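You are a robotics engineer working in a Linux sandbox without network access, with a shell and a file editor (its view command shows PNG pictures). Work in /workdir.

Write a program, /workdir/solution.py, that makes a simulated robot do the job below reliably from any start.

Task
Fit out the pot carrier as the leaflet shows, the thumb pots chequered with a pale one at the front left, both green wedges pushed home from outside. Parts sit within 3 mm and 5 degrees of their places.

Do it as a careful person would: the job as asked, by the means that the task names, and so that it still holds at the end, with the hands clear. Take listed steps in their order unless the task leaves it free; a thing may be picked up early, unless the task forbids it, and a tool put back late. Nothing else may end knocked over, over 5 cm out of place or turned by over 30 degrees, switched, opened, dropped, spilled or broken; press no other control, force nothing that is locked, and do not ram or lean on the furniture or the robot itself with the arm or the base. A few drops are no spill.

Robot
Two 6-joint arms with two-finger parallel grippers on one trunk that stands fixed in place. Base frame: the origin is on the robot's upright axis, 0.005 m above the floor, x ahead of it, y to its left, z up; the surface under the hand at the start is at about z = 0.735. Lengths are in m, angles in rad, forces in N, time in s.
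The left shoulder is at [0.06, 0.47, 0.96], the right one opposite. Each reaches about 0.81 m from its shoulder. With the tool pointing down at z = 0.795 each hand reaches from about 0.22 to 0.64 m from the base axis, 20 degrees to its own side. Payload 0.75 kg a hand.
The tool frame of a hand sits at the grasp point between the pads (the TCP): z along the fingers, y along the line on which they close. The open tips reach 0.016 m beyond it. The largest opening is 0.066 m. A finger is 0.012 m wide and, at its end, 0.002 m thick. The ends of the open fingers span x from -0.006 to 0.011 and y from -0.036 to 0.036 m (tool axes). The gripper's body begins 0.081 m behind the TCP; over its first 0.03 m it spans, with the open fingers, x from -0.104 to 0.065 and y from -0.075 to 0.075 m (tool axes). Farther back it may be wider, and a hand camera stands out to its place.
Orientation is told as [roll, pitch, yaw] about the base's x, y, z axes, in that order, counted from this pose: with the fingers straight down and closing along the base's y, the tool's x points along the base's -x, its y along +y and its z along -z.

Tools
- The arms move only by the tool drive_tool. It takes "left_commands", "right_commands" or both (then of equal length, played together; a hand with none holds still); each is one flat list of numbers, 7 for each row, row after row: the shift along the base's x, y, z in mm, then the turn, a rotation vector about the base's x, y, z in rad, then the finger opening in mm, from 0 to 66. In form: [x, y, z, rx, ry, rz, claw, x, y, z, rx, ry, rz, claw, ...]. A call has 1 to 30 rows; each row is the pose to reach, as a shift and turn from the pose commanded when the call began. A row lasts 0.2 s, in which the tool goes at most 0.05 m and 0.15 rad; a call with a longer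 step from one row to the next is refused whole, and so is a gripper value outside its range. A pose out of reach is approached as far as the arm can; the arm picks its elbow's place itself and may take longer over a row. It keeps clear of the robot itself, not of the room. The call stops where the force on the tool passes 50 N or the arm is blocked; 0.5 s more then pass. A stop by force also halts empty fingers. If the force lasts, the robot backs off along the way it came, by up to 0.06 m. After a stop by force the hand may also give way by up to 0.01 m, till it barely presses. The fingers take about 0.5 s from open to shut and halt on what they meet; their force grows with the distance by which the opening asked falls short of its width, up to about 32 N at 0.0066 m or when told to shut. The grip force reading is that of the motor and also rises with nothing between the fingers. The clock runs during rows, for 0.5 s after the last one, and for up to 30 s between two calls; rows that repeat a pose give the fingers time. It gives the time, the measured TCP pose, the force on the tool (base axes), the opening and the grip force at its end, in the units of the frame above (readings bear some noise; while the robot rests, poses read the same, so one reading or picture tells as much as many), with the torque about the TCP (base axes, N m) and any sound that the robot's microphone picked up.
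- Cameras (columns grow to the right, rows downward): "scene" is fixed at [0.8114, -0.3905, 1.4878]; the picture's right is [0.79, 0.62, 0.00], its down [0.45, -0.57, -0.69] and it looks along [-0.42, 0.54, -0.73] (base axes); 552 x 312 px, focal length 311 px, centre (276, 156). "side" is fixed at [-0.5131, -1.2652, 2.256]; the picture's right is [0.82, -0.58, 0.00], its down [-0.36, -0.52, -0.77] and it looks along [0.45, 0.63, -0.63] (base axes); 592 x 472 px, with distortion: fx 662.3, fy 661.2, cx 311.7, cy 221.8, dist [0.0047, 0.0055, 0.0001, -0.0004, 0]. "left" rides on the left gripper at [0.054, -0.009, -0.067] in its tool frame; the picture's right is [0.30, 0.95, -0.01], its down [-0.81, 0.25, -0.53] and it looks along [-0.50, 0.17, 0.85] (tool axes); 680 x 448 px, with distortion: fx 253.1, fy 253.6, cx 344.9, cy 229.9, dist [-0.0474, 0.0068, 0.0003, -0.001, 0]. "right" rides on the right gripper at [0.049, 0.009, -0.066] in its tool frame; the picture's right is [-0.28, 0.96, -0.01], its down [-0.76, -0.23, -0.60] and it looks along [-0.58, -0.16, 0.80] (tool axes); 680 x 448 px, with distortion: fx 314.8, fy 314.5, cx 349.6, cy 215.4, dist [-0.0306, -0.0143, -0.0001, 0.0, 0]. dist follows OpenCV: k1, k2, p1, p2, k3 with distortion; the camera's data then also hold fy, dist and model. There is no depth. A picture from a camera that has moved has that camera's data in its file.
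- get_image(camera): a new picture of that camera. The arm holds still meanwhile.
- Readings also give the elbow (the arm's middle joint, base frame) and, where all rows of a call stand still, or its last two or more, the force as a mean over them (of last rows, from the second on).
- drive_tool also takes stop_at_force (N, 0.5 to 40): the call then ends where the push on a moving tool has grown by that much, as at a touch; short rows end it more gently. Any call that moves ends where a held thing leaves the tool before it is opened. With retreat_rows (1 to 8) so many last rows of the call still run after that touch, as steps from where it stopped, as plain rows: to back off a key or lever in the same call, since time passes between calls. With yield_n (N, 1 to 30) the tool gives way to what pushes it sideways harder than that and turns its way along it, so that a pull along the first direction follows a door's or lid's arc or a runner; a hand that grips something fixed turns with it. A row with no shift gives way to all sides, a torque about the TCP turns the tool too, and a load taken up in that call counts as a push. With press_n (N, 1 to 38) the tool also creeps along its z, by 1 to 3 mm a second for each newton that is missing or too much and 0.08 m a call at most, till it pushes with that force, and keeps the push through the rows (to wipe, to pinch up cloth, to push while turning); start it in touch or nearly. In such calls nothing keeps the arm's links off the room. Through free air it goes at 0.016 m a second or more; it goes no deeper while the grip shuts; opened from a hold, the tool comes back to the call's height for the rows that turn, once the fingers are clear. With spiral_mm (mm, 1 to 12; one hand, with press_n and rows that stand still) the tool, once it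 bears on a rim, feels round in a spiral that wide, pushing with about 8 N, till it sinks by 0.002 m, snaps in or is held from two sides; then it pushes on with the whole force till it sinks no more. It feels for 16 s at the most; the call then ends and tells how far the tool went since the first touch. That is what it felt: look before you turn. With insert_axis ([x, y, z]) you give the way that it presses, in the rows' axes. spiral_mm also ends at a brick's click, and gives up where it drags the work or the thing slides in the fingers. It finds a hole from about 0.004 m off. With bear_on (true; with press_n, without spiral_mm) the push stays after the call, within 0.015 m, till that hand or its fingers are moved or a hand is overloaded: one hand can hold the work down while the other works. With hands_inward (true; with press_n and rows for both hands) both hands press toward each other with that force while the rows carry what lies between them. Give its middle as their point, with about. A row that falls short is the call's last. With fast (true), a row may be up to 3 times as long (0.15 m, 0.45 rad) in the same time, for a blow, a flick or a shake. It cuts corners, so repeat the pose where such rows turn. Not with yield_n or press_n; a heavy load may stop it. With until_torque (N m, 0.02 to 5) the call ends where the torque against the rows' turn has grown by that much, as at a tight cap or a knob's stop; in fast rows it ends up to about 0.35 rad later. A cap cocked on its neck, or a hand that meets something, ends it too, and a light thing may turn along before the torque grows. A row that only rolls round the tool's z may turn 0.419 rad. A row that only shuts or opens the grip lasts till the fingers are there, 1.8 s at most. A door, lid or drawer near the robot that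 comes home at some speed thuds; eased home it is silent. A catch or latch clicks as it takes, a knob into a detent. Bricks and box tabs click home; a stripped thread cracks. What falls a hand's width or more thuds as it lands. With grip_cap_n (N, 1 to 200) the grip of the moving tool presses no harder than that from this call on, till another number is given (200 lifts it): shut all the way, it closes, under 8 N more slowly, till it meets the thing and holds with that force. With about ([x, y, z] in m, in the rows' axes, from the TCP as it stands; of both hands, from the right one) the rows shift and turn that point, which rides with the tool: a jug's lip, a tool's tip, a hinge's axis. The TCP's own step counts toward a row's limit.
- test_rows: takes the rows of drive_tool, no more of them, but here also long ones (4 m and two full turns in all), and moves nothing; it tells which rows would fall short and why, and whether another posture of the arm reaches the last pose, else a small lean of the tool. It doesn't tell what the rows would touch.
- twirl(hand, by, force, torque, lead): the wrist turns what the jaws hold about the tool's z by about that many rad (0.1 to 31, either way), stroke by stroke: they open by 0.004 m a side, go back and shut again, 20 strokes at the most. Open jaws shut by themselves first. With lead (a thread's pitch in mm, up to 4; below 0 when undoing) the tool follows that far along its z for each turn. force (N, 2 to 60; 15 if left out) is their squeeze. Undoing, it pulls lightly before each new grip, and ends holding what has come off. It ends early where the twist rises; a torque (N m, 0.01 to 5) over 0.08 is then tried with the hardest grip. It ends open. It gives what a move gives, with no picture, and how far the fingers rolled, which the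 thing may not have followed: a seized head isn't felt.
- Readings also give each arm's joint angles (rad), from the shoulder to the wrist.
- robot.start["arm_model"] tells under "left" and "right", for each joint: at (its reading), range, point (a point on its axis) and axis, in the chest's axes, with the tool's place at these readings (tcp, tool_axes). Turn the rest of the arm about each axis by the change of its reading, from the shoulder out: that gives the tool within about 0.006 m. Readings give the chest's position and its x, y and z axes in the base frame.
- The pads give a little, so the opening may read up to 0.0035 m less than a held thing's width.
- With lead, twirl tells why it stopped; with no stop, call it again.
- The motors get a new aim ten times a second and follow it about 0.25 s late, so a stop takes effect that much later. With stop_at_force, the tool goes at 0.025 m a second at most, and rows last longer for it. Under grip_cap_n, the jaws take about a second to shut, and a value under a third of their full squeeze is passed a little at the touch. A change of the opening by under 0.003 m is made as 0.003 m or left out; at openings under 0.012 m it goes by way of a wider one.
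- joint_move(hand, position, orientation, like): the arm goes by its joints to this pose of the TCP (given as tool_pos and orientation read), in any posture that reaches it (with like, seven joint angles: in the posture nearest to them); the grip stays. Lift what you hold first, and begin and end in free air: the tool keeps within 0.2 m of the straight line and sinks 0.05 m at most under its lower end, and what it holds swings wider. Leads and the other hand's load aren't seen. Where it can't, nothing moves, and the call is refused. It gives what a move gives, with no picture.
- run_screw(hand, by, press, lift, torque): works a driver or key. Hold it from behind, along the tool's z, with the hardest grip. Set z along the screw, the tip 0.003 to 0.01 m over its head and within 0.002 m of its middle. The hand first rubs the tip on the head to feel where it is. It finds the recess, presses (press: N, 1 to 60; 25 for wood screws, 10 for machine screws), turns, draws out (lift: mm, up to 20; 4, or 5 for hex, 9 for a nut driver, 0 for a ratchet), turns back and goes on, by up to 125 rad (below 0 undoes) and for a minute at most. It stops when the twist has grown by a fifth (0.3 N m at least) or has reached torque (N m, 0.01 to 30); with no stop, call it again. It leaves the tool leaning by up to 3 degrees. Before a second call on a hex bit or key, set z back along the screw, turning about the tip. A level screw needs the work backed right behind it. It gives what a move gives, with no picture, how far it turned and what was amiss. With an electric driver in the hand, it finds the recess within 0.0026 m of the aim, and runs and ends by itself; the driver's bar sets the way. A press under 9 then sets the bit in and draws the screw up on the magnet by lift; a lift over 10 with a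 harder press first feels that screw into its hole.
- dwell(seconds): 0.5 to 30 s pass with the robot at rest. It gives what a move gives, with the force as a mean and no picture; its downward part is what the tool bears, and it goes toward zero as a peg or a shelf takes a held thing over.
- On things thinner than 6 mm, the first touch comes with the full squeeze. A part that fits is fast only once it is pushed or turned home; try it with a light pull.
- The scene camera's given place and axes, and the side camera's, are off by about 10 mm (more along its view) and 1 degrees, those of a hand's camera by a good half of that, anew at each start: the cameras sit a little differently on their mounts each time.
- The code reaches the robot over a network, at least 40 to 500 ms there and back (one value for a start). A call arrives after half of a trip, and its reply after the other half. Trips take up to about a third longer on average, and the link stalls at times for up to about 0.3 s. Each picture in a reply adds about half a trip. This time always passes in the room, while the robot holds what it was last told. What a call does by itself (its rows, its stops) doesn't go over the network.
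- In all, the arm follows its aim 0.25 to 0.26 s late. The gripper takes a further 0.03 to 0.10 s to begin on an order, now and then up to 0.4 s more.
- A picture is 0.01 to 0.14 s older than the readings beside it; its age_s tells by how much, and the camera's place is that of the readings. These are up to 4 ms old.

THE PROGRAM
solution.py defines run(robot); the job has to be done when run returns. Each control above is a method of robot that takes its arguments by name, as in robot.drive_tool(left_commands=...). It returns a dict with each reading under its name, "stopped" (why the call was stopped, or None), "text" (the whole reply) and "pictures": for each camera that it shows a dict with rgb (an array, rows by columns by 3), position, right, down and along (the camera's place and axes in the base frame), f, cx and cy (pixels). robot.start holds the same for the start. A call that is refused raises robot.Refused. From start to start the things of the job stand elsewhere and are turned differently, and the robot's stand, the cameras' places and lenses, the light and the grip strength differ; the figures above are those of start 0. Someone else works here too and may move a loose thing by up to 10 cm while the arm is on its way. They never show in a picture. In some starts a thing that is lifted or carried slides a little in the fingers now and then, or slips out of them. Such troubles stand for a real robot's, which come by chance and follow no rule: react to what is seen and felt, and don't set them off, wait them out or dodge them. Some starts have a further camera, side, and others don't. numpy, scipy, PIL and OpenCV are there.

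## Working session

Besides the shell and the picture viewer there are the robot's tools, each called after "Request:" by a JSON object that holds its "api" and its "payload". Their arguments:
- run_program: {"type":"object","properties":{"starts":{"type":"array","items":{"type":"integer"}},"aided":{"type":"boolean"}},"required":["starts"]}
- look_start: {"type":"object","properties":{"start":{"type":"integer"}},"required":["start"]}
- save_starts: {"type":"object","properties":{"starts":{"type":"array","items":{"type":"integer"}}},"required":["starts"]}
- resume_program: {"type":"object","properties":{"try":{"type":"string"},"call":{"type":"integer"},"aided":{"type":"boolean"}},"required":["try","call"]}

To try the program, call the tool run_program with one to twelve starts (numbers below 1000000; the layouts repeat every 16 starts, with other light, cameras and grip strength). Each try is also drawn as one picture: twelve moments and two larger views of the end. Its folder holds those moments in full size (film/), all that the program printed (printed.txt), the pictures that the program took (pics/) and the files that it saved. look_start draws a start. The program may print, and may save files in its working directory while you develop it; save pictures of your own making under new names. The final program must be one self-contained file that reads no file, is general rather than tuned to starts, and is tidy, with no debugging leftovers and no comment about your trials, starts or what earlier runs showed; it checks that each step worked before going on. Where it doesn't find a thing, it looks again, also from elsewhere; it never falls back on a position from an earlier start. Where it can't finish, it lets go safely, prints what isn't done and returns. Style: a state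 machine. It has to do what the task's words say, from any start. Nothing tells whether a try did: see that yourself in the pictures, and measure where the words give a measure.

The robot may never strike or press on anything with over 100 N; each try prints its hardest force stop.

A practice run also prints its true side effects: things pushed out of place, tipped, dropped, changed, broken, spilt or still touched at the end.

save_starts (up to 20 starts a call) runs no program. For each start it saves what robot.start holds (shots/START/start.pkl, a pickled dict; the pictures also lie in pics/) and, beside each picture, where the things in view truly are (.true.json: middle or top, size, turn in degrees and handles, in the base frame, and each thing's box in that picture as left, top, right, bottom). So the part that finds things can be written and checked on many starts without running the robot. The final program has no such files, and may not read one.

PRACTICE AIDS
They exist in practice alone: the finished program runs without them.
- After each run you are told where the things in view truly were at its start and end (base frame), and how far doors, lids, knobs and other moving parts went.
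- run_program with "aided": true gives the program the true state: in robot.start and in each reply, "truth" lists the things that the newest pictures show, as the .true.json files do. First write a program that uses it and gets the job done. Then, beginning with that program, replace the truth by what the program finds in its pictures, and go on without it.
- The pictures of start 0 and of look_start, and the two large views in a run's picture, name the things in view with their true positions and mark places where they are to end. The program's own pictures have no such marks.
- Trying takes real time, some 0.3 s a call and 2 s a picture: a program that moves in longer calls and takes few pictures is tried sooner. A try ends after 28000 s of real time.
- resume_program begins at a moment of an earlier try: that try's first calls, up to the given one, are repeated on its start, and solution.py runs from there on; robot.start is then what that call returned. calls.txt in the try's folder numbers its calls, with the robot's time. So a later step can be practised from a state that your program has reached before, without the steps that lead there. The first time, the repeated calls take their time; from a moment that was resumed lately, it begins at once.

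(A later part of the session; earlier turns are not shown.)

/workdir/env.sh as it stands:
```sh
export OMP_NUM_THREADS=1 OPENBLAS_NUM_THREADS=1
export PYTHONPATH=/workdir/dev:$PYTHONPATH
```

Request:
{"api": "run_program", "payload": {"starts": [208,209,210,211,219,220,222,223]}}

```text
start 208: the program ran to its end; ended at 1453 s after 884 calls; force stops 0; side effects: none; picture: runs/031_start208/film.png
truly, at the start (base frame, m): pot carrier middle [0.472, 0.152, 0.812], turned -90.0 degrees; long divider middle [0.451, 0.384, 0.754], turned 1.0 degrees; black sign middle [0.284, 0.447, 0.766], turned -89.0 degrees; short divider middle [0.332, 0.482, 0.75], turned 118.0 degrees; short divider middle [0.634, 0.538, 0.75], turned -79.0 degrees; short divider middle [0.595, 0.262, 0.75], turned -81.0 degrees; pale thumb pot middle [0.291, -0.017, 0.769], turned -68.0 degrees; dark thumb pot middle [0.57, -0.071, 0.769], turned -164.0 degrees; dark thumb pot middle [0.403, -0.127, 0.769], turned -84.0 degrees; pale thumb pot middle [0.407, -0.048, 0.769], turned -67.0 degrees; pale thumb pot middle [0.475, -0.122, 0.769], turned -89.0 degrees; dark thumb pot middle [0.474, -0.028, 0.769], turned -89.0 degrees; dark thumb pot middle [0.61, -0.156, 0.769], turned -42.0 degrees; pale thumb pot middle [0.318, -0.135, 0.769], turned 77.0 degrees; carrier handle middle [0.359, 0.172, 0.741], turned -86.0 degrees; locking wedge middle [0.291, 0.239, 0.739], turned -98.0 degrees
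truly, at the end (base frame, m): pot carrier middle [0.469, 0.134, 0.812], turned -91.0 degrees; long divider middle [0.473, 0.134, 0.758], turned -91.0 degrees; black sign middle [0.404, 0.135, 0.77], turned -90.0 degrees; short divider middle [0.475, 0.194, 0.758], turned -1.0 degrees; short divider middle [0.474, 0.134, 0.758], turned -1.0 degrees; short divider middle [0.473, 0.073, 0.758], turned -1.0 degrees; pale thumb pot middle [0.505, 0.163, 0.776], turned -91.0 degrees; dark thumb pot middle [0.441, 0.044, 0.776], turned -92.0 degrees; dark thumb pot middle [0.505, 0.224, 0.776], turned 88.0 degrees; pale thumb pot middle [0.441, 0.105, 0.776], turned -91.0 degrees; pale thumb pot middle [0.503, 0.042, 0.776], turned -92.0 degrees; dark thumb pot middle [0.444, 0.165, 0.776], turned -92.0 degrees; dark thumb pot middle [0.503, 0.102, 0.776], turned -92.0 degrees; pale thumb pot middle [0.445, 0.224, 0.776], turned -92.0 degrees; carrier handle middle [0.474, 0.134, 0.863], turned -91.0 degrees; locking wedge middle [0.471, 0.002, 0.873], turned 89.0 degrees
grip: the pot has moved
approach: the pot is no longer where it was
The pot carrier is fitted out.

start 209: the program ran to its end; ended at 720 s after 332 calls; force stops 2, the hardest at 56 N; side effects: none; picture: runs/031_start209/film.png
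truly, at the start (base frame, m): pot carrier middle [0.541, 0.16, 0.811], turned -91.0 degrees; long divider middle [0.548, 0.395, 0.755], turned -5.0 degrees; black sign middle [0.389, 0.477, 0.767], turned -95.0 degrees; short divider middle [0.675, 0.356, 0.751], turned -8.0 degrees; short divider middle [0.759, 0.444, 0.751], turned 170.0 degrees; short divider middle [0.645, 0.495, 0.751], turned -77.0 degrees; pale thumb pot middle [0.542, -0.193, 0.769], turned -88.0 degrees; dark thumb pot middle [0.338, -0.078, 0.769], turned -103.0 degrees; dark thumb pot middle [0.472, -0.163, 0.769], turned -90.0 degrees; pale thumb pot middle [0.476, -0.069, 0.769], turned -109.0 degrees; pale thumb pot middle [0.528, -0.017, 0.769], turned -1.0 degrees; dark thumb pot middle [0.393, 0.0, 0.769], turned 68.0 degrees; dark thumb pot middle [0.591, -0.088, 0.769], turned -96.0 degrees; pale thumb pot middle [0.641, -0.003, 0.769], turned -86.0 degrees; carrier handle middle [0.429, 0.205, 0.742], turned -92.0 degrees; locking wedge middle [0.516, 0.352, 0.741], turned -83.0 degrees
truly, at the end (base frame, m): pot carrier middle [0.542, 0.157, 0.811], turned -90.0 degrees; long divider middle [0.547, 0.156, 0.759], turned -90.0 degrees; black sign middle [0.389, 0.477, 0.767], turned -95.0 degrees; short divider middle [0.547, 0.156, 0.759], turned 0.0 degrees; short divider middle [0.547, 0.215, 0.759], turned 180.0 degrees; short divider middle [0.563, 0.492, 0.74], turned 87.0 degrees; pale thumb pot middle [0.542, -0.193, 0.769], turned -88.0 degrees; dark thumb pot middle [0.338, -0.078, 0.769], turned -103.0 degrees; dark thumb pot middle [0.472, -0.163, 0.769], turned -90.0 degrees; pale thumb pot middle [0.476, -0.069, 0.769], turned -109.0 degrees; pale thumb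 pot middle [0.528, -0.017, 0.769], turned -1.0 degrees; dark thumb pot middle [0.393, 0.0, 0.769], turned 68.0 degrees; dark thumb pot middle [0.591, -0.088, 0.769], turned -96.0 degrees; pale thumb pot middle [0.641, -0.003, 0.769], turned -86.0 degrees; carrier handle middle [0.429, 0.205, 0.742], turned -92.0 degrees; locking wedge middle [0.516, 0.352, 0.741], turned -83.0 degrees
carry: the left arm was stopped on its way
recover: the short divider is not in the fingers
grip: the fingers don't get round the short divider
grip: the fingers don't get round the short divider
grip: the fingers don't get round the short divider
grip: the fingers don't get round the short divider
grip: the fingers don't get round the short divider
grip: the fingers don't get round the short divider
grip: the fingers don't get round the short divider
grip: the fingers don't get round the short divider
grip: the fingers don't get round the short divider
grip: the fingers don't get round the short divider
There is no way left to fit the right short divider.
Not done: right short divider, sign, pale pot 1 at the front, pale pot 2 at the back, pale pot 3 at the front, pale pot 4 at the back, dark pot 1 at the back, dark pot 2 at the front, dark pot 3 at the back, dark pot 4 at the front, handle, left wedge, right wedge

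start 210: the program ran to its end; ended at 1051 s after 633 calls; force stops 0; side effects: none; picture: runs/031_start210/film.png
truly, at the start (base frame, m): pot carrier middle [0.471, 0.221, 0.825], turned -118.0 degrees; long divider middle [0.45, 0.425, 0.767], turned -7.0 degrees; black sign middle [0.294, 0.512, 0.78], turned -97.0 degrees; short divider middle [0.393, 0.476, 0.766], turned 176.0 degrees; short divider middle [0.615, 0.488, 0.763], turned -145.0 degrees; short divider middle [0.381, 0.587, 0.763], turned 114.0 degrees; pale thumb pot middle [0.554, -0.124, 0.782], turned -104.0 degrees; dark thumb pot middle [0.244, -0.094, 0.782], turned -140.0 degrees; dark thumb pot middle [0.347, -0.032, 0.782], turned -96.0 degrees; pale thumb pot middle [0.327, -0.11, 0.782], turned 168.0 degrees; pale thumb pot middle [0.409, -0.037, 0.782], turned -98.0 degrees; dark thumb pot middle [0.351, 0.036, 0.782], turned -110.0 degrees; dark thumb pot middle [0.246, 0.006, 0.782], turned -74.0 degrees; pale thumb pot middle [0.517, 0.051, 0.782], turned -83.0 degrees; carrier handle middle [0.325, 0.226, 0.754], turned -99.0 degrees; locking wedge middle [0.267, 0.285, 0.753], turned -94.0 degrees
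truly, at the end (base frame, m): pot carrier middle [0.473, 0.22, 0.825], turned -118.0 degrees; long divider middle [0.477, 0.217, 0.771], turned 62.0 degrees; black sign middle [0.416, 0.25, 0.784], turned -118.0 degrees; short divider middle [0.506, 0.271, 0.771], turned 152.0 degrees; short divider middle [0.477, 0.217, 0.771], turned 152.0 degrees; short divider middle [0.448, 0.163, 0.771], turned 152.0 degrees; pale thumb pot middle [0.46, 0.122, 0.79], turned -118.0 degrees; dark thumb pot middle [0.489, 0.176, 0.79], turned -118.0 degrees; dark thumb pot middle [0.547, 0.284, 0.79], turned 62.0 degrees; pale thumb pot middle [0.52, 0.23, 0.79], turned -118.0 degrees; pale thumb pot middle [0.494, 0.312, 0.79], turned 62.0 degrees; dark thumb pot middle [0.407, 0.15, 0.79], turned 62.0 degrees; dark thumb pot middle [0.465, 0.258, 0.79], turned 62.0 degrees; pale thumb pot middle [0.437, 0.205, 0.79], turned -118.0 degrees; carrier handle middle [0.477, 0.218, 0.877], turned 62.0 degrees; locking wedge middle [0.415, 0.101, 0.887], turned 62.0 degrees
The pot carrier is fitted out.

start 211: the program ran to its end; ended at 1280 s after 779 calls; force stops 0; side effects: none; picture: runs/031_start211/film.png
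truly, at the start (base frame, m): pot carrier middle [0.5, 0.206, 0.815], turned 77.0 degrees; long divider middle [0.456, 0.4, 0.756], turned -7.0 degrees; black sign middle [0.3, 0.487, 0.769], turned -97.0 degrees; short divider middle [0.461, 0.445, 0.756], turned -7.0 degrees; short divider middle [0.532, 0.526, 0.752], turned -95.0 degrees; short divider middle [0.348, 0.59, 0.752], turned 60.0 degrees; pale thumb pot middle [0.278, -0.003, 0.771], turned -102.0 degrees; dark thumb pot middle [0.242, -0.129, 0.771], turned -70.0 degrees; dark thumb pot middle [0.354, -0.117, 0.771], turned 132.0 degrees; pale thumb pot middle [0.52, -0.094, 0.771], turned -116.0 degrees; pale thumb pot middle [0.416, 0.02, 0.771], turned -85.0 degrees; dark thumb pot middle [0.438, -0.108, 0.771], turned -112.0 degrees; dark thumb pot middle [0.354, -0.018, 0.771], turned -102.0 degrees; pale thumb pot middle [0.515, -0.178, 0.771], turned -109.0 degrees; carrier handle middle [0.356, 0.206, 0.743], turned -107.0 degrees; locking wedge middle [0.289, 0.331, 0.741], turned -84.0 degrees
truly, at the end (base frame, m): pot carrier middle [0.5, 0.205, 0.815], turned 78.0 degrees; long divider middle [0.495, 0.206, 0.76], turned -102.0 degrees; black sign middle [0.564, 0.191, 0.773], turned -102.0 degrees; short divider middle [0.496, 0.206, 0.76], turned -12.0 degrees; short divider middle [0.483, 0.145, 0.76], turned 168.0 degrees; short divider middle [0.509, 0.266, 0.76], turned -12.0 degrees; pale thumb pot middle [0.507, 0.109, 0.779], turned -102.0 degrees; dark thumb pot middle [0.519, 0.169, 0.779], turned 78.0 degrees; dark thumb pot middle [0.473, 0.242, 0.779], turned -103.0 degrees; pale thumb pot middle [0.485, 0.304, 0.779], turned -102.0 degrees; pale thumb pot middle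 [0.459, 0.182, 0.779], turned -103.0 degrees; dark thumb pot middle [0.545, 0.29, 0.779], turned -102.0 degrees; dark thumb pot middle [0.444, 0.122, 0.779], turned -102.0 degrees; pale thumb pot middle [0.531, 0.23, 0.779], turned 78.0 degrees; carrier handle middle [0.495, 0.206, 0.867], turned -102.0 degrees; locking wedge middle [0.466, 0.076, 0.878], turned 78.0 degrees
grip: the pot has moved
The pot carrier is fitted out.

start 219: the program ran to its end; ended at 1061 s after 661 calls; force stops 0; side effects: none; picture: runs/031_start219/film.png
truly, at the start (base frame, m): pot carrier middle [0.474, 0.259, 0.828], turned -79.0 degrees; long divider middle [0.416, 0.452, 0.768], turned 6.0 degrees; black sign middle [0.245, 0.502, 0.781], turned -84.0 degrees; short divider middle [0.411, 0.497, 0.768], turned 6.0 degrees; short divider middle [0.578, 0.322, 0.764], turned 104.0 degrees; short divider middle [0.336, 0.616, 0.764], turned -4.0 degrees; pale thumb pot middle [0.544, 0.064, 0.784], turned -27.0 degrees; dark thumb pot middle [0.574, -0.083, 0.784], turned -61.0 degrees; dark thumb pot middle [0.304, -0.049, 0.784], turned -99.0 degrees; pale thumb pot middle [0.424, -0.129, 0.784], turned 177.0 degrees; pale thumb pot middle [0.471, 0.058, 0.784], turned -67.0 degrees; dark thumb pot middle [0.289, 0.102, 0.784], turned -88.0 degrees; dark thumb pot middle [0.39, -0.006, 0.784], turned -63.0 degrees; pale thumb pot middle [0.465, -0.032, 0.784], turned 68.0 degrees; carrier handle middle [0.352, 0.249, 0.755], turned -87.0 degrees; locking wedge middle [0.288, 0.216, 0.754], turned -165.0 degrees
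truly, at the end (base frame, m): pot carrier middle [0.477, 0.255, 0.828], turned -79.0 degrees; long divider middle [0.482, 0.256, 0.772], turned -79.0 degrees; black sign middle [0.413, 0.242, 0.785], turned -78.0 degrees; short divider middle [0.483, 0.256, 0.772], turned 11.0 degrees; short divider middle [0.494, 0.195, 0.772], turned -169.0 degrees; short divider middle [0.47, 0.317, 0.772], turned -169.0 degrees; pale thumb pot middle [0.531, 0.171, 0.792], turned -79.0 degrees; dark thumb pot middle [0.47, 0.158, 0.792], turned -79.0 degrees; dark thumb pot middle [0.495, 0.353, 0.792], turned 100.0 degrees; pale thumb pot middle [0.458, 0.22, 0.792], turned -79.0 degrees; pale thumb pot middle [0.435, 0.341, 0.792], turned -80.0 degrees; dark thumb pot middle [0.447, 0.28, 0.792], turned -79.0 degrees; dark thumb pot middle [0.52, 0.231, 0.792], turned -79.0 degrees; pale thumb pot middle [0.507, 0.292, 0.792], turned 100.0 degrees; carrier handle middle [0.482, 0.257, 0.88], turned -79.0 degrees; locking wedge middle [0.508, 0.124, 0.891], turned 102.0 degrees
The pot carrier is fitted out.

start 220: the program ran to its end; ended at 1283 s after 713 calls; force stops 0; side effects: none; picture: runs/031_start220/film.png
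truly, at the start (base frame, m): pot carrier middle [0.451, 0.201, 0.827], turned -80.0 degrees; long divider middle [0.429, 0.41, 0.768], turned -1.0 degrees; black sign middle [0.266, 0.482, 0.781], turned -91.0 degrees; short divider middle [0.548, 0.467, 0.764], turned 138.0 degrees; short divider middle [0.32, 0.605, 0.764], turned 155.0 degrees; short divider middle [0.433, 0.545, 0.768], turned -1.0 degrees; pale thumb pot middle [0.44, -0.147, 0.784], turned -76.0 degrees; dark thumb pot middle [0.303, -0.026, 0.784], turned -147.0 degrees; dark thumb pot middle [0.448, 0.007, 0.784], turned -108.0 degrees; pale thumb pot middle [0.369, -0.02, 0.784], turned -81.0 degrees; pale thumb pot middle [0.376, -0.117, 0.784], turned 66.0 degrees; dark thumb pot middle [0.535, -0.048, 0.784], turned -103.0 degrees; dark thumb pot middle [0.664, -0.114, 0.784], turned -105.0 degrees; pale thumb pot middle [0.282, -0.139, 0.784], turned -161.0 degrees; carrier handle middle [0.325, 0.219, 0.755], turned -93.0 degrees; locking wedge middle [0.251, 0.282, 0.754], turned 68.0 degrees
truly, at the end (base frame, m): pot carrier middle [0.449, 0.2, 0.827], turned -80.0 degrees; long divider middle [0.453, 0.201, 0.772], turned -80.0 degrees; black sign middle [0.385, 0.188, 0.785], turned 101.0 degrees; short divider middle [0.453, 0.2, 0.772], turned -169.0 degrees; short divider middle [0.465, 0.14, 0.772], turned 11.0 degrees; short divider middle [0.443, 0.261, 0.772], turned 11.0 degrees; pale thumb pot middle [0.5, 0.114, 0.791], turned -80.0 degrees; dark thumb pot middle [0.468, 0.297, 0.791], turned 100.0 degrees; dark thumb pot middle [0.417, 0.226, 0.791], turned 100.0 degrees; pale thumb pot middle [0.406, 0.286, 0.791], turned 101.0 degrees; pale thumb pot middle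 [0.429, 0.164, 0.791], turned 101.0 degrees; dark thumb pot middle [0.489, 0.175, 0.791], turned -80.0 degrees; dark thumb pot middle [0.439, 0.104, 0.791], turned -80.0 degrees; pale thumb pot middle [0.478, 0.237, 0.791], turned -79.0 degrees; carrier handle middle [0.453, 0.2, 0.88], turned -80.0 degrees; locking wedge middle [0.478, 0.07, 0.89], turned 100.0 degrees
grip: the pot has moved
The pot carrier is fitted out.

start 222: the program ran to its end; ended at 1087 s after 704 calls; force stops 0; side effects: none; picture: runs/031_start222/film.png
truly, at the start (base frame, m): pot carrier middle [0.506, 0.183, 0.82], turned -80.0 degrees; long divider middle [0.435, 0.436, 0.762], turned 4.0 degrees; black sign middle [0.267, 0.493, 0.774], turned -86.0 degrees; short divider middle [0.575, 0.439, 0.758], turned 88.0 degrees; short divider middle [0.574, 0.571, 0.758], turned 64.0 degrees; short divider middle [0.374, 0.597, 0.758], turned -126.0 degrees; pale thumb pot middle [0.424, 0.03, 0.777], turned -60.0 degrees; dark thumb pot middle [0.302, 0.068, 0.777], turned 114.0 degrees; dark thumb pot middle [0.647, -0.01, 0.777], turned -95.0 degrees; pale thumb pot middle [0.572, -0.137, 0.777], turned -93.0 degrees; pale thumb pot middle [0.425, -0.076, 0.777], turned -73.0 degrees; dark thumb pot middle [0.491, -0.061, 0.777], turned -109.0 degrees; dark thumb pot middle [0.314, -0.116, 0.777], turned -78.0 degrees; pale thumb pot middle [0.501, 0.0, 0.777], turned -102.0 degrees; carrier handle middle [0.359, 0.226, 0.749], turned -86.0 degrees; locking wedge middle [0.293, 0.253, 0.748], turned -154.0 degrees
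truly, at the end (base frame, m): pot carrier middle [0.516, 0.174, 0.82], turned -98.0 degrees; long divider middle [0.521, 0.173, 0.766], turned -98.0 degrees; black sign middle [0.453, 0.182, 0.778], turned 82.0 degrees; short divider middle [0.528, 0.233, 0.766], turned 172.0 degrees; short divider middle [0.521, 0.173, 0.766], turned -7.0 degrees; short divider middle [0.512, 0.114, 0.766], turned 173.0 degrees; pale thumb pot middle [0.505, 0.267, 0.784], turned 83.0 degrees; dark thumb pot middle [0.494, 0.207, 0.784], turned -98.0 degrees; dark thumb pot middle [0.479, 0.088, 0.784], turned -96.0 degrees; pale thumb pot middle [0.537, 0.079, 0.784], turned -97.0 degrees; pale thumb pot middle [0.485, 0.149, 0.784], turned -97.0 degrees; dark thumb pot middle [0.546, 0.14, 0.784], turned -98.0 degrees; dark thumb pot middle [0.563, 0.26, 0.784], turned 83.0 degrees; pale thumb pot middle [0.555, 0.199, 0.784], turned -98.0 degrees; carrier handle middle [0.521, 0.174, 0.871], turned 82.0 degrees; locking wedge middle [0.504, 0.044, 0.881], turned 82.0 degrees
The pot carrier is fitted out.

start 223: the program ran to its end; ended at 1494 s after 822 calls; force stops 0; side effects: none; picture: runs/031_start223/film.png
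truly, at the start (base frame, m): pot carrier middle [0.452, 0.135, 0.816], turned -94.0 degrees; long divider middle [0.574, 0.419, 0.757], turned -110.0 degrees; black sign middle [0.305, 0.464, 0.773], turned -96.0 degrees; short divider middle [0.566, 0.122, 0.757], turned -93.0 degrees; short divider middle [0.266, 0.255, 0.757], turned -100.0 degrees; short divider middle [0.351, 0.572, 0.757], turned 128.0 degrees; pale thumb pot middle [0.261, -0.087, 0.775], turned -114.0 degrees; dark thumb pot middle [0.422, -0.134, 0.775], turned -149.0 degrees; dark thumb pot middle [0.398, -0.075, 0.775], turned -152.0 degrees; pale thumb pot middle [0.336, -0.154, 0.775], turned -95.0 degrees; pale thumb pot middle [0.474, -0.054, 0.775], turned -111.0 degrees; dark thumb pot middle [0.245, 0.005, 0.775], turned -95.0 degrees; dark thumb pot middle [0.533, -0.159, 0.775], turned -87.0 degrees; pale thumb pot middle [0.589, -0.079, 0.775], turned 64.0 degrees; carrier handle middle [0.338, 0.171, 0.749], turned -94.0 degrees; locking wedge middle [0.298, 0.19, 0.747], turned -74.0 degrees
truly, at the end (base frame, m): pot carrier middle [0.451, 0.133, 0.816], turned -95.0 degrees; long divider middle [0.455, 0.133, 0.764], turned 85.0 degrees; black sign middle [0.39, 0.138, 0.776], turned 86.0 degrees; short divider middle [0.451, 0.075, 0.764], turned -5.0 degrees; short divider middle [0.455, 0.133, 0.764], turned -4.0 degrees; short divider middle [0.46, 0.19, 0.764], turned -5.0 degrees; pale thumb pot middle [0.433, 0.22, 0.782], turned 85.0 degrees; dark thumb pot middle [0.429, 0.164, 0.782], turned -95.0 degrees; dark thumb pot middle [0.421, 0.049, 0.782], turned 85.0 degrees; pale thumb pot middle [0.487, 0.159, 0.782], turned 85.0 degrees; pale thumb pot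 middle [0.425, 0.107, 0.782], turned -95.0 degrees; dark thumb pot middle [0.491, 0.217, 0.782], turned 85.0 degrees; dark thumb pot middle [0.482, 0.102, 0.782], turned -95.0 degrees; pale thumb pot middle [0.477, 0.044, 0.782], turned -95.0 degrees; carrier handle middle [0.455, 0.133, 0.865], turned -95.0 degrees; locking wedge middle [0.466, 0.257, 0.874], turned -96.0 degrees
grip: the pot has moved
approach: the pot is no longer where it was
The pot carrier is fitted out.
```

```bash
cd /workdir; grep -n -i "stop\|left the" runs/031_start209/calls.txt | cut -c1-200 | head; sed -n 175,200p runs/031_start209/calls.txt | cut -c1-110; ls runs/031_start209/pics | tail -3
```

```text
175 363.2 s get_image
176 363.8 s get_image
177 366.3 s drive_tool
178 366.8 s get_image
179 367.5 s get_image
180 369.4 s drive_tool
181 369.9 s get_image
182 370.5 s get_image
183 372.7 s drive_tool
184 373.0 s get_image
185 373.6 s get_image
186 375.4 s drive_tool
187 377.1 s drive_tool
188 379.0 s drive_tool
189 379.4 s get_image
190 380.1 s get_image
191 393.7 s drive_tool
192 395.8 s drive_tool
193 402.0 s drive_tool
194 402.5 s get_image
195 404.6 s drive_tool
196 405.0 s get_image
197 406.8 s drive_tool
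198 407.2 s get_image
199 408.8 s drive_tool
200 409.2 s get_image
372_left.png
374_left.json
374_left.png
```

View /workdir/runs/031_start209/film.png

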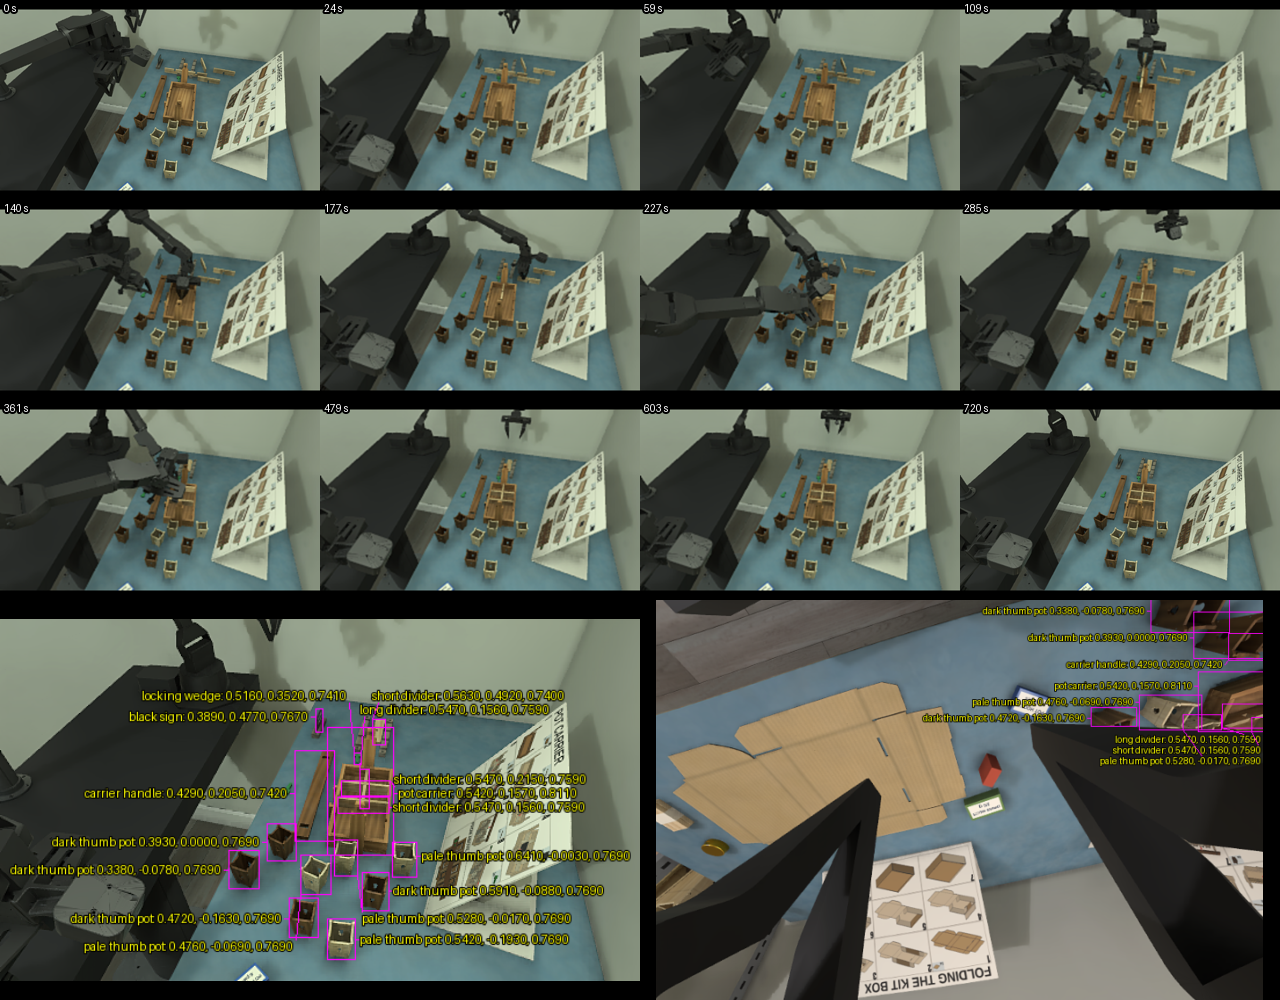

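```bash
cd /workdir && . env.sh && cat > dev/mont.py <<'E'
import sys,glob,cv2,numpy as np
fs=sorted(glob.glob('/workdir/runs/%03d_start%s/pics/*.png'%(int(sys.argv[1]),sys.argv[2])),key=lambda f:int(f.split('/')[-1].split('_')[0]))
z=float(sys.argv[4]);c=int(sys.argv[5]);ims=[]
for k in sys.argv[3].split(','):
    im=cv2.resize(cv2.imread(fs[int(k)]),None,fx=z,fy=z);cv2.putText(im,k,(3,15),0,.5,(0,255,255));ims.append(im)
while len(ims)%c: ims.append(ims[0]*0)
cv2.imwrite('/workdir/v/a.png',np.vstack([np.hstack(ims[i:i+c]) for i in range(0,len(ims),c)]))
E
python3 dev/mont.py 31 209 -5,-1,-48,-43 0.9 2
```

```text
(no output)
```

View /workdir/v/a.png

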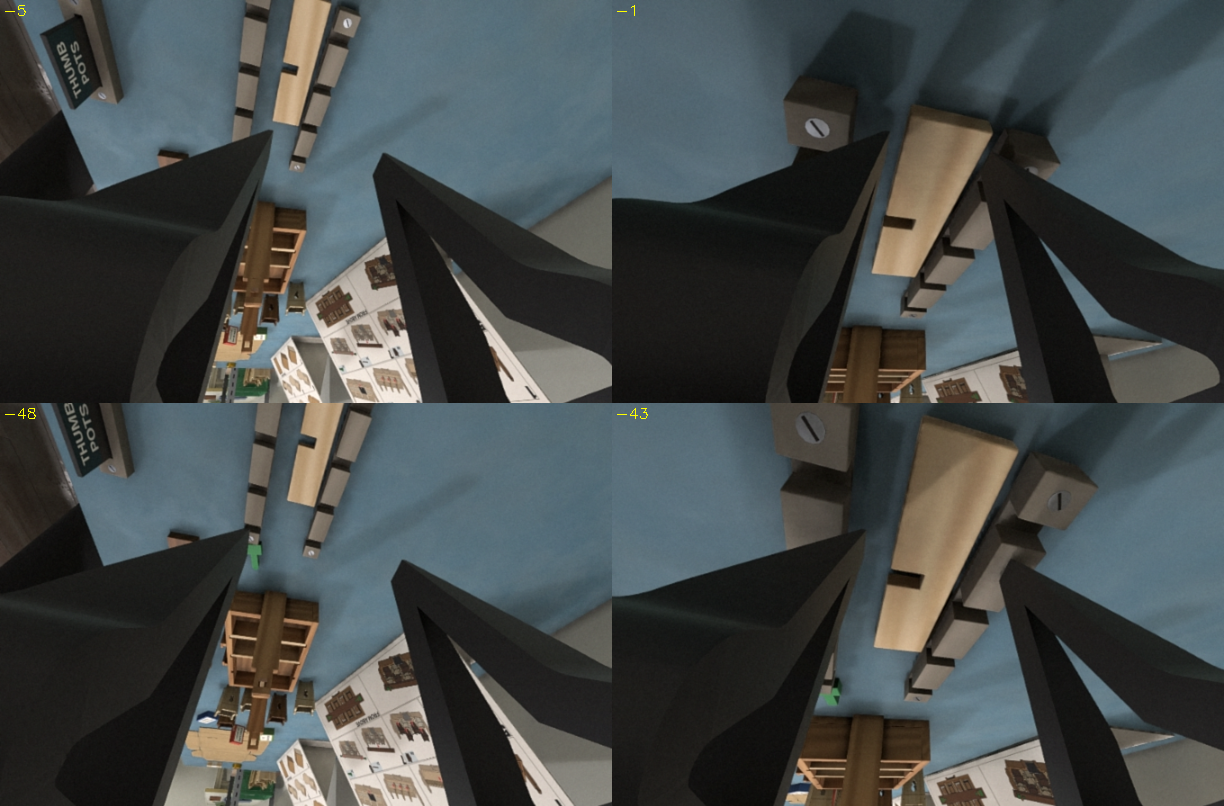

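```bash
cd /workdir; cat src/e_space.py; cat dev/t_one.py; ls runs/021_start{68,73,75}/scene*.pkl runs/025_start98/scene*.pkl runs/022_start85/scene*.pkl | awk -F/ '{a[$2]=$3} END{for(k in a) print k,a[k]}'
```

```text
# ---------------------------------------------------------------- free space and viewpoints

class Ground:
    """How high something may stand on each spot, judging by where bare table was seen."""

    CELL, CORNER = 0.01, np.array([0.0, -0.6])
    LEVELS = (0.23, 0.17, 0.12, 0.08, 0.05, 0.025, 0.0)

    def __init__(self, own_width):
        self.wall = np.array([0, 1, 0, -own_width])
        self.spots = np.stack(np.mgrid[:100, :150], -1) * self.CELL + self.CORNER
        own_room = (self.spots[..., 0] < 0.27) & (np.abs(self.spots[..., 1]) < own_width)
        self.height = np.where(own_room, 0.06, 0.26)
        self.seen_past = np.zeros(own_room.shape, bool)

    def take_in(self, picture, table_z):
        bare = cv2.erode(picture.table, np.ones((3, 3)))
        for level in self.LEVELS:
            points = np.dstack([self.spots, np.full(self.height.shape, table_z + level)])
            pixels = picture.pixels(points)
            near = np.linalg.norm(points - picture.camera[:3, 3], axis=2) < 0.7
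            free = near & picture.inside(pixels) & (picture.sample(bare, pixels) > 0.7)
            self.height[free] = np.minimum(self.height[free], level)
            self.seen_past |= free & (level < 0.1)

    def cells(self, points):
        cells = np.round((points[..., :2] - self.CORNER) / self.CELL).astype(int)
        cells = np.clip(cells, 0, np.array(self.height.shape) - 1)
        return cells[..., 0], cells[..., 1]

    def table_top(self):
        """The cells within the outline of all the bare table that was seen."""
        bare = cv2.morphologyEx(np.uint8(self.height == 0), cv2.MORPH_OPEN, np.ones((3, 3)))
        return cv2.fillConvexPoly(bare, cv2.convexHull(cv2.findNonZero(bare)), 1) > 0

    def in_the_open(self, spots, margin):
        """Whether each spot is on the table, with bare table showing close by."""
        near = ndimage.distance_transform_edt(~self.seen_past) * self.CELL <= margin
        return (near & ndimage.binary_dilation(self.table_top()))[self.cells(spots)]

    def find_wall(self):
        """Takes the table's left edge for the foot of a wall."""
        top = self.table_top()
        ends = [row[inside][-1] for row, inside in zip(self.spots, top) if inside.sum() > 30]
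        ends = np.float32([end for end in ends if 0.4 < end[0] < 0.8])
        dx, dy, x, y = cv2.fitLine(ends, cv2.DIST_L1, 0, 0.001, 0.001).ravel()
        normal = np.array([-dy, dx, 0]) * np.sign(dx)
        if normal[1] > 0.97:
            self.wall = np.r_[normal, -normal @ (x, y, 0) - self.CELL / 2]

    def under(self, shape):
        cells = np.int32(np.c_[self.cells(shape.corners())][:, ::-1])
        mask = np.zeros(self.height.shape, np.uint8)
        return cv2.fillConvexPoly(mask, cv2.convexHull(cells), 1) > 0

    def room(self, shapes):
        """How far each cell is from these shapes and from anything else that isn't bare table."""
        free = self.table_top() & (self.height == 0)
        for shape in shapes:
            free &= ~self.under(shape)
        return ndimage.distance_transform_edt(free) * self.CELL

    def account_for(self, shape, level):
        """Where a known thing stands, nothing unseen is higher than this level."""
        under = ndimage.binary_dilation(self.under(shape), iterations=2)
        self.height[under] = np.minimum(self.height[under], level)
        self.seen_past |= under

    def risk(self, shape, table_z):
        """The share of a shape that lies where something unseen may stand."""
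        points = shape.outline()
        return np.mean(points[:, 2] - table_z < self.height[self.cells(points)])


def room_for(scene, shapes, others, most):
    """How far these shapes stay from the others, the table, the wall and the robot's trunk."""
    corners, wall = np.concatenate([shape.corners() for shape in shapes]), scene.ground.wall
    most = min(most, corners[:, 2].min() - scene.table_z, -(corners @ wall[:3]).max() - wall[3])
    return clearance(shapes, others + [scene.trunk], most)


def cheapest(options, further_cost):
    """The best of (cost, option) pairs, where the rest of the cost is slow to work out."""
    best, least = None, np.inf
    for cost, option in sorted(options, key=lambda pair: pair[0]):
        if cost >= least:
            break
        cost += further_cost(option)
        if cost < least:
            best, least = option, cost
    return least, best


SIGHT_LINE = 20 * DEG


def viewpoint(scene, arm, points, distance, slant, but=(), keep_off=(), unlike=(), floor=0.0,
              facing=None):
    """A tool pose from which the hand's camera sees the points, from a new side if it can."""
    hand, middle, mount = arm.hand, points.mean(0), arm.hand.camera.local
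    bearing = np.arctan2(*(middle - hand.chain.shoulder)[1::-1])
    options = []
    for turn, tip, roll, far in itertools.product(np.arange(-100, 101, 20), np.arange(0, 71, 14),
                                                  (-25, 0, 25), (1, 1.3, 1.7)):
        rot = (rot_z(bearing + turn * DEG) @ rot_x(roll * DEG)
               @ rot_y(SIGHT_LINE - tip * DEG) @ DOWN)
        sight = rot @ rot_y(-SIGHT_LINE)[:, 2]
        tool = pose(middle - sight * distance * far - rot @ mount[:3, 3], rot)
        cost = hand.chain.strain(tool)
        if cost < np.inf and tool[2, 3] > scene.table_z + floor:
            cost += ((np.arccos(-sight[2]) / DEG - slant) / 25) ** 2 + abs(roll) / 80
            cost += 4 * (far - 1) + 0.2 * np.linalg.norm(hand.chain.joints(tool) - hand.q)
            cost += sum(2.5 * np.exp(-(np.linalg.norm(sight - unit(middle - eye)) / 0.45) ** 2)
                        for eye in unlike)
            if facing is not None:
                cost += (max(0, 0.6 - abs(sight @ facing)) / 0.2) ** 2
            options.append((cost, tool))
    things, screens = scene.shapes([scene.held_by(hand)]), scene.shapes(but)
    other = scene.other_hand(hand).shapes() + list(keep_off)

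    def further_cost(tool):
        shapes, camera = arm.shapes(tool), tool @ mount
        if room_for(scene, shapes, things, 0.03) < 0.03 or clearance(shapes, other, 0.045) < 0.045:
            return np.inf
        hidden = ~hand.lens.inside(hand.lens.project(apply(inv(camera), points)), 12)
        for shape in shapes[:2] + shapes[4:] + screens + (list(keep_off) or other)[:4]:
            hidden |= shape.hides(camera[:3, 3], points)
        return 10 * hidden.mean() + 30 * scene.ground.risk(shapes[2], scene.table_z)

    return cheapest(options, further_cost)[1]
# t_one.py run start n : plan the next move from a dumped scene
from t_plan import *
def load_scene(run,s,n):
    d=pickle.load(open(glob.glob(f'/workdir/runs/{int(run):03d}_start{s}/scene{int(n):04d}.pkl')[0],'rb'));sc=from_plain(int(s),d)
    seat=[t for t in leaflet_steps(sc.of_kind('carrier')[0]) if t.name not in d['done']][0]
    sh=[np.median(b.shades) for b in sc.of_kind('pot') if b.shades];mid=(max(sh)+min(sh))/2
    return sc,seat,[b for b in sc.of_kind(seat.kind) if b.seat in(None,seat.name) and (seat.pale is None or (np.median(b.shades)>mid)==seat.pale)]
if __name__=='__main__':
  sc,seat,parts=load_scene(*sys.argv[1:4])
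  for k in range(3):
    t=time.time();c,m=plan_move(sc,parts,seat);print(seat.name,round(c,1),'%.1fs'%(time.time()-t))
    if not m: break
    T=m.seat.places(sc.scale)[m.twin];print(' ',m.part.kind,m.hand.name,m.seat.name,m.purpose,(m.grip.point/MM).round(),m.grip.local[:3,2].round(2),(offset(m.part.place,T)*1000).round())
    if m.seat is seat: break
    m.part.local=inv(m.part.parent.place)@T
021_start73 scene0650.pkl
022_start85 scene0132.pkl
021_start75 scene0620.pkl
025_start98 scene0043.pkl
021_start68 scene0405.pkl
```

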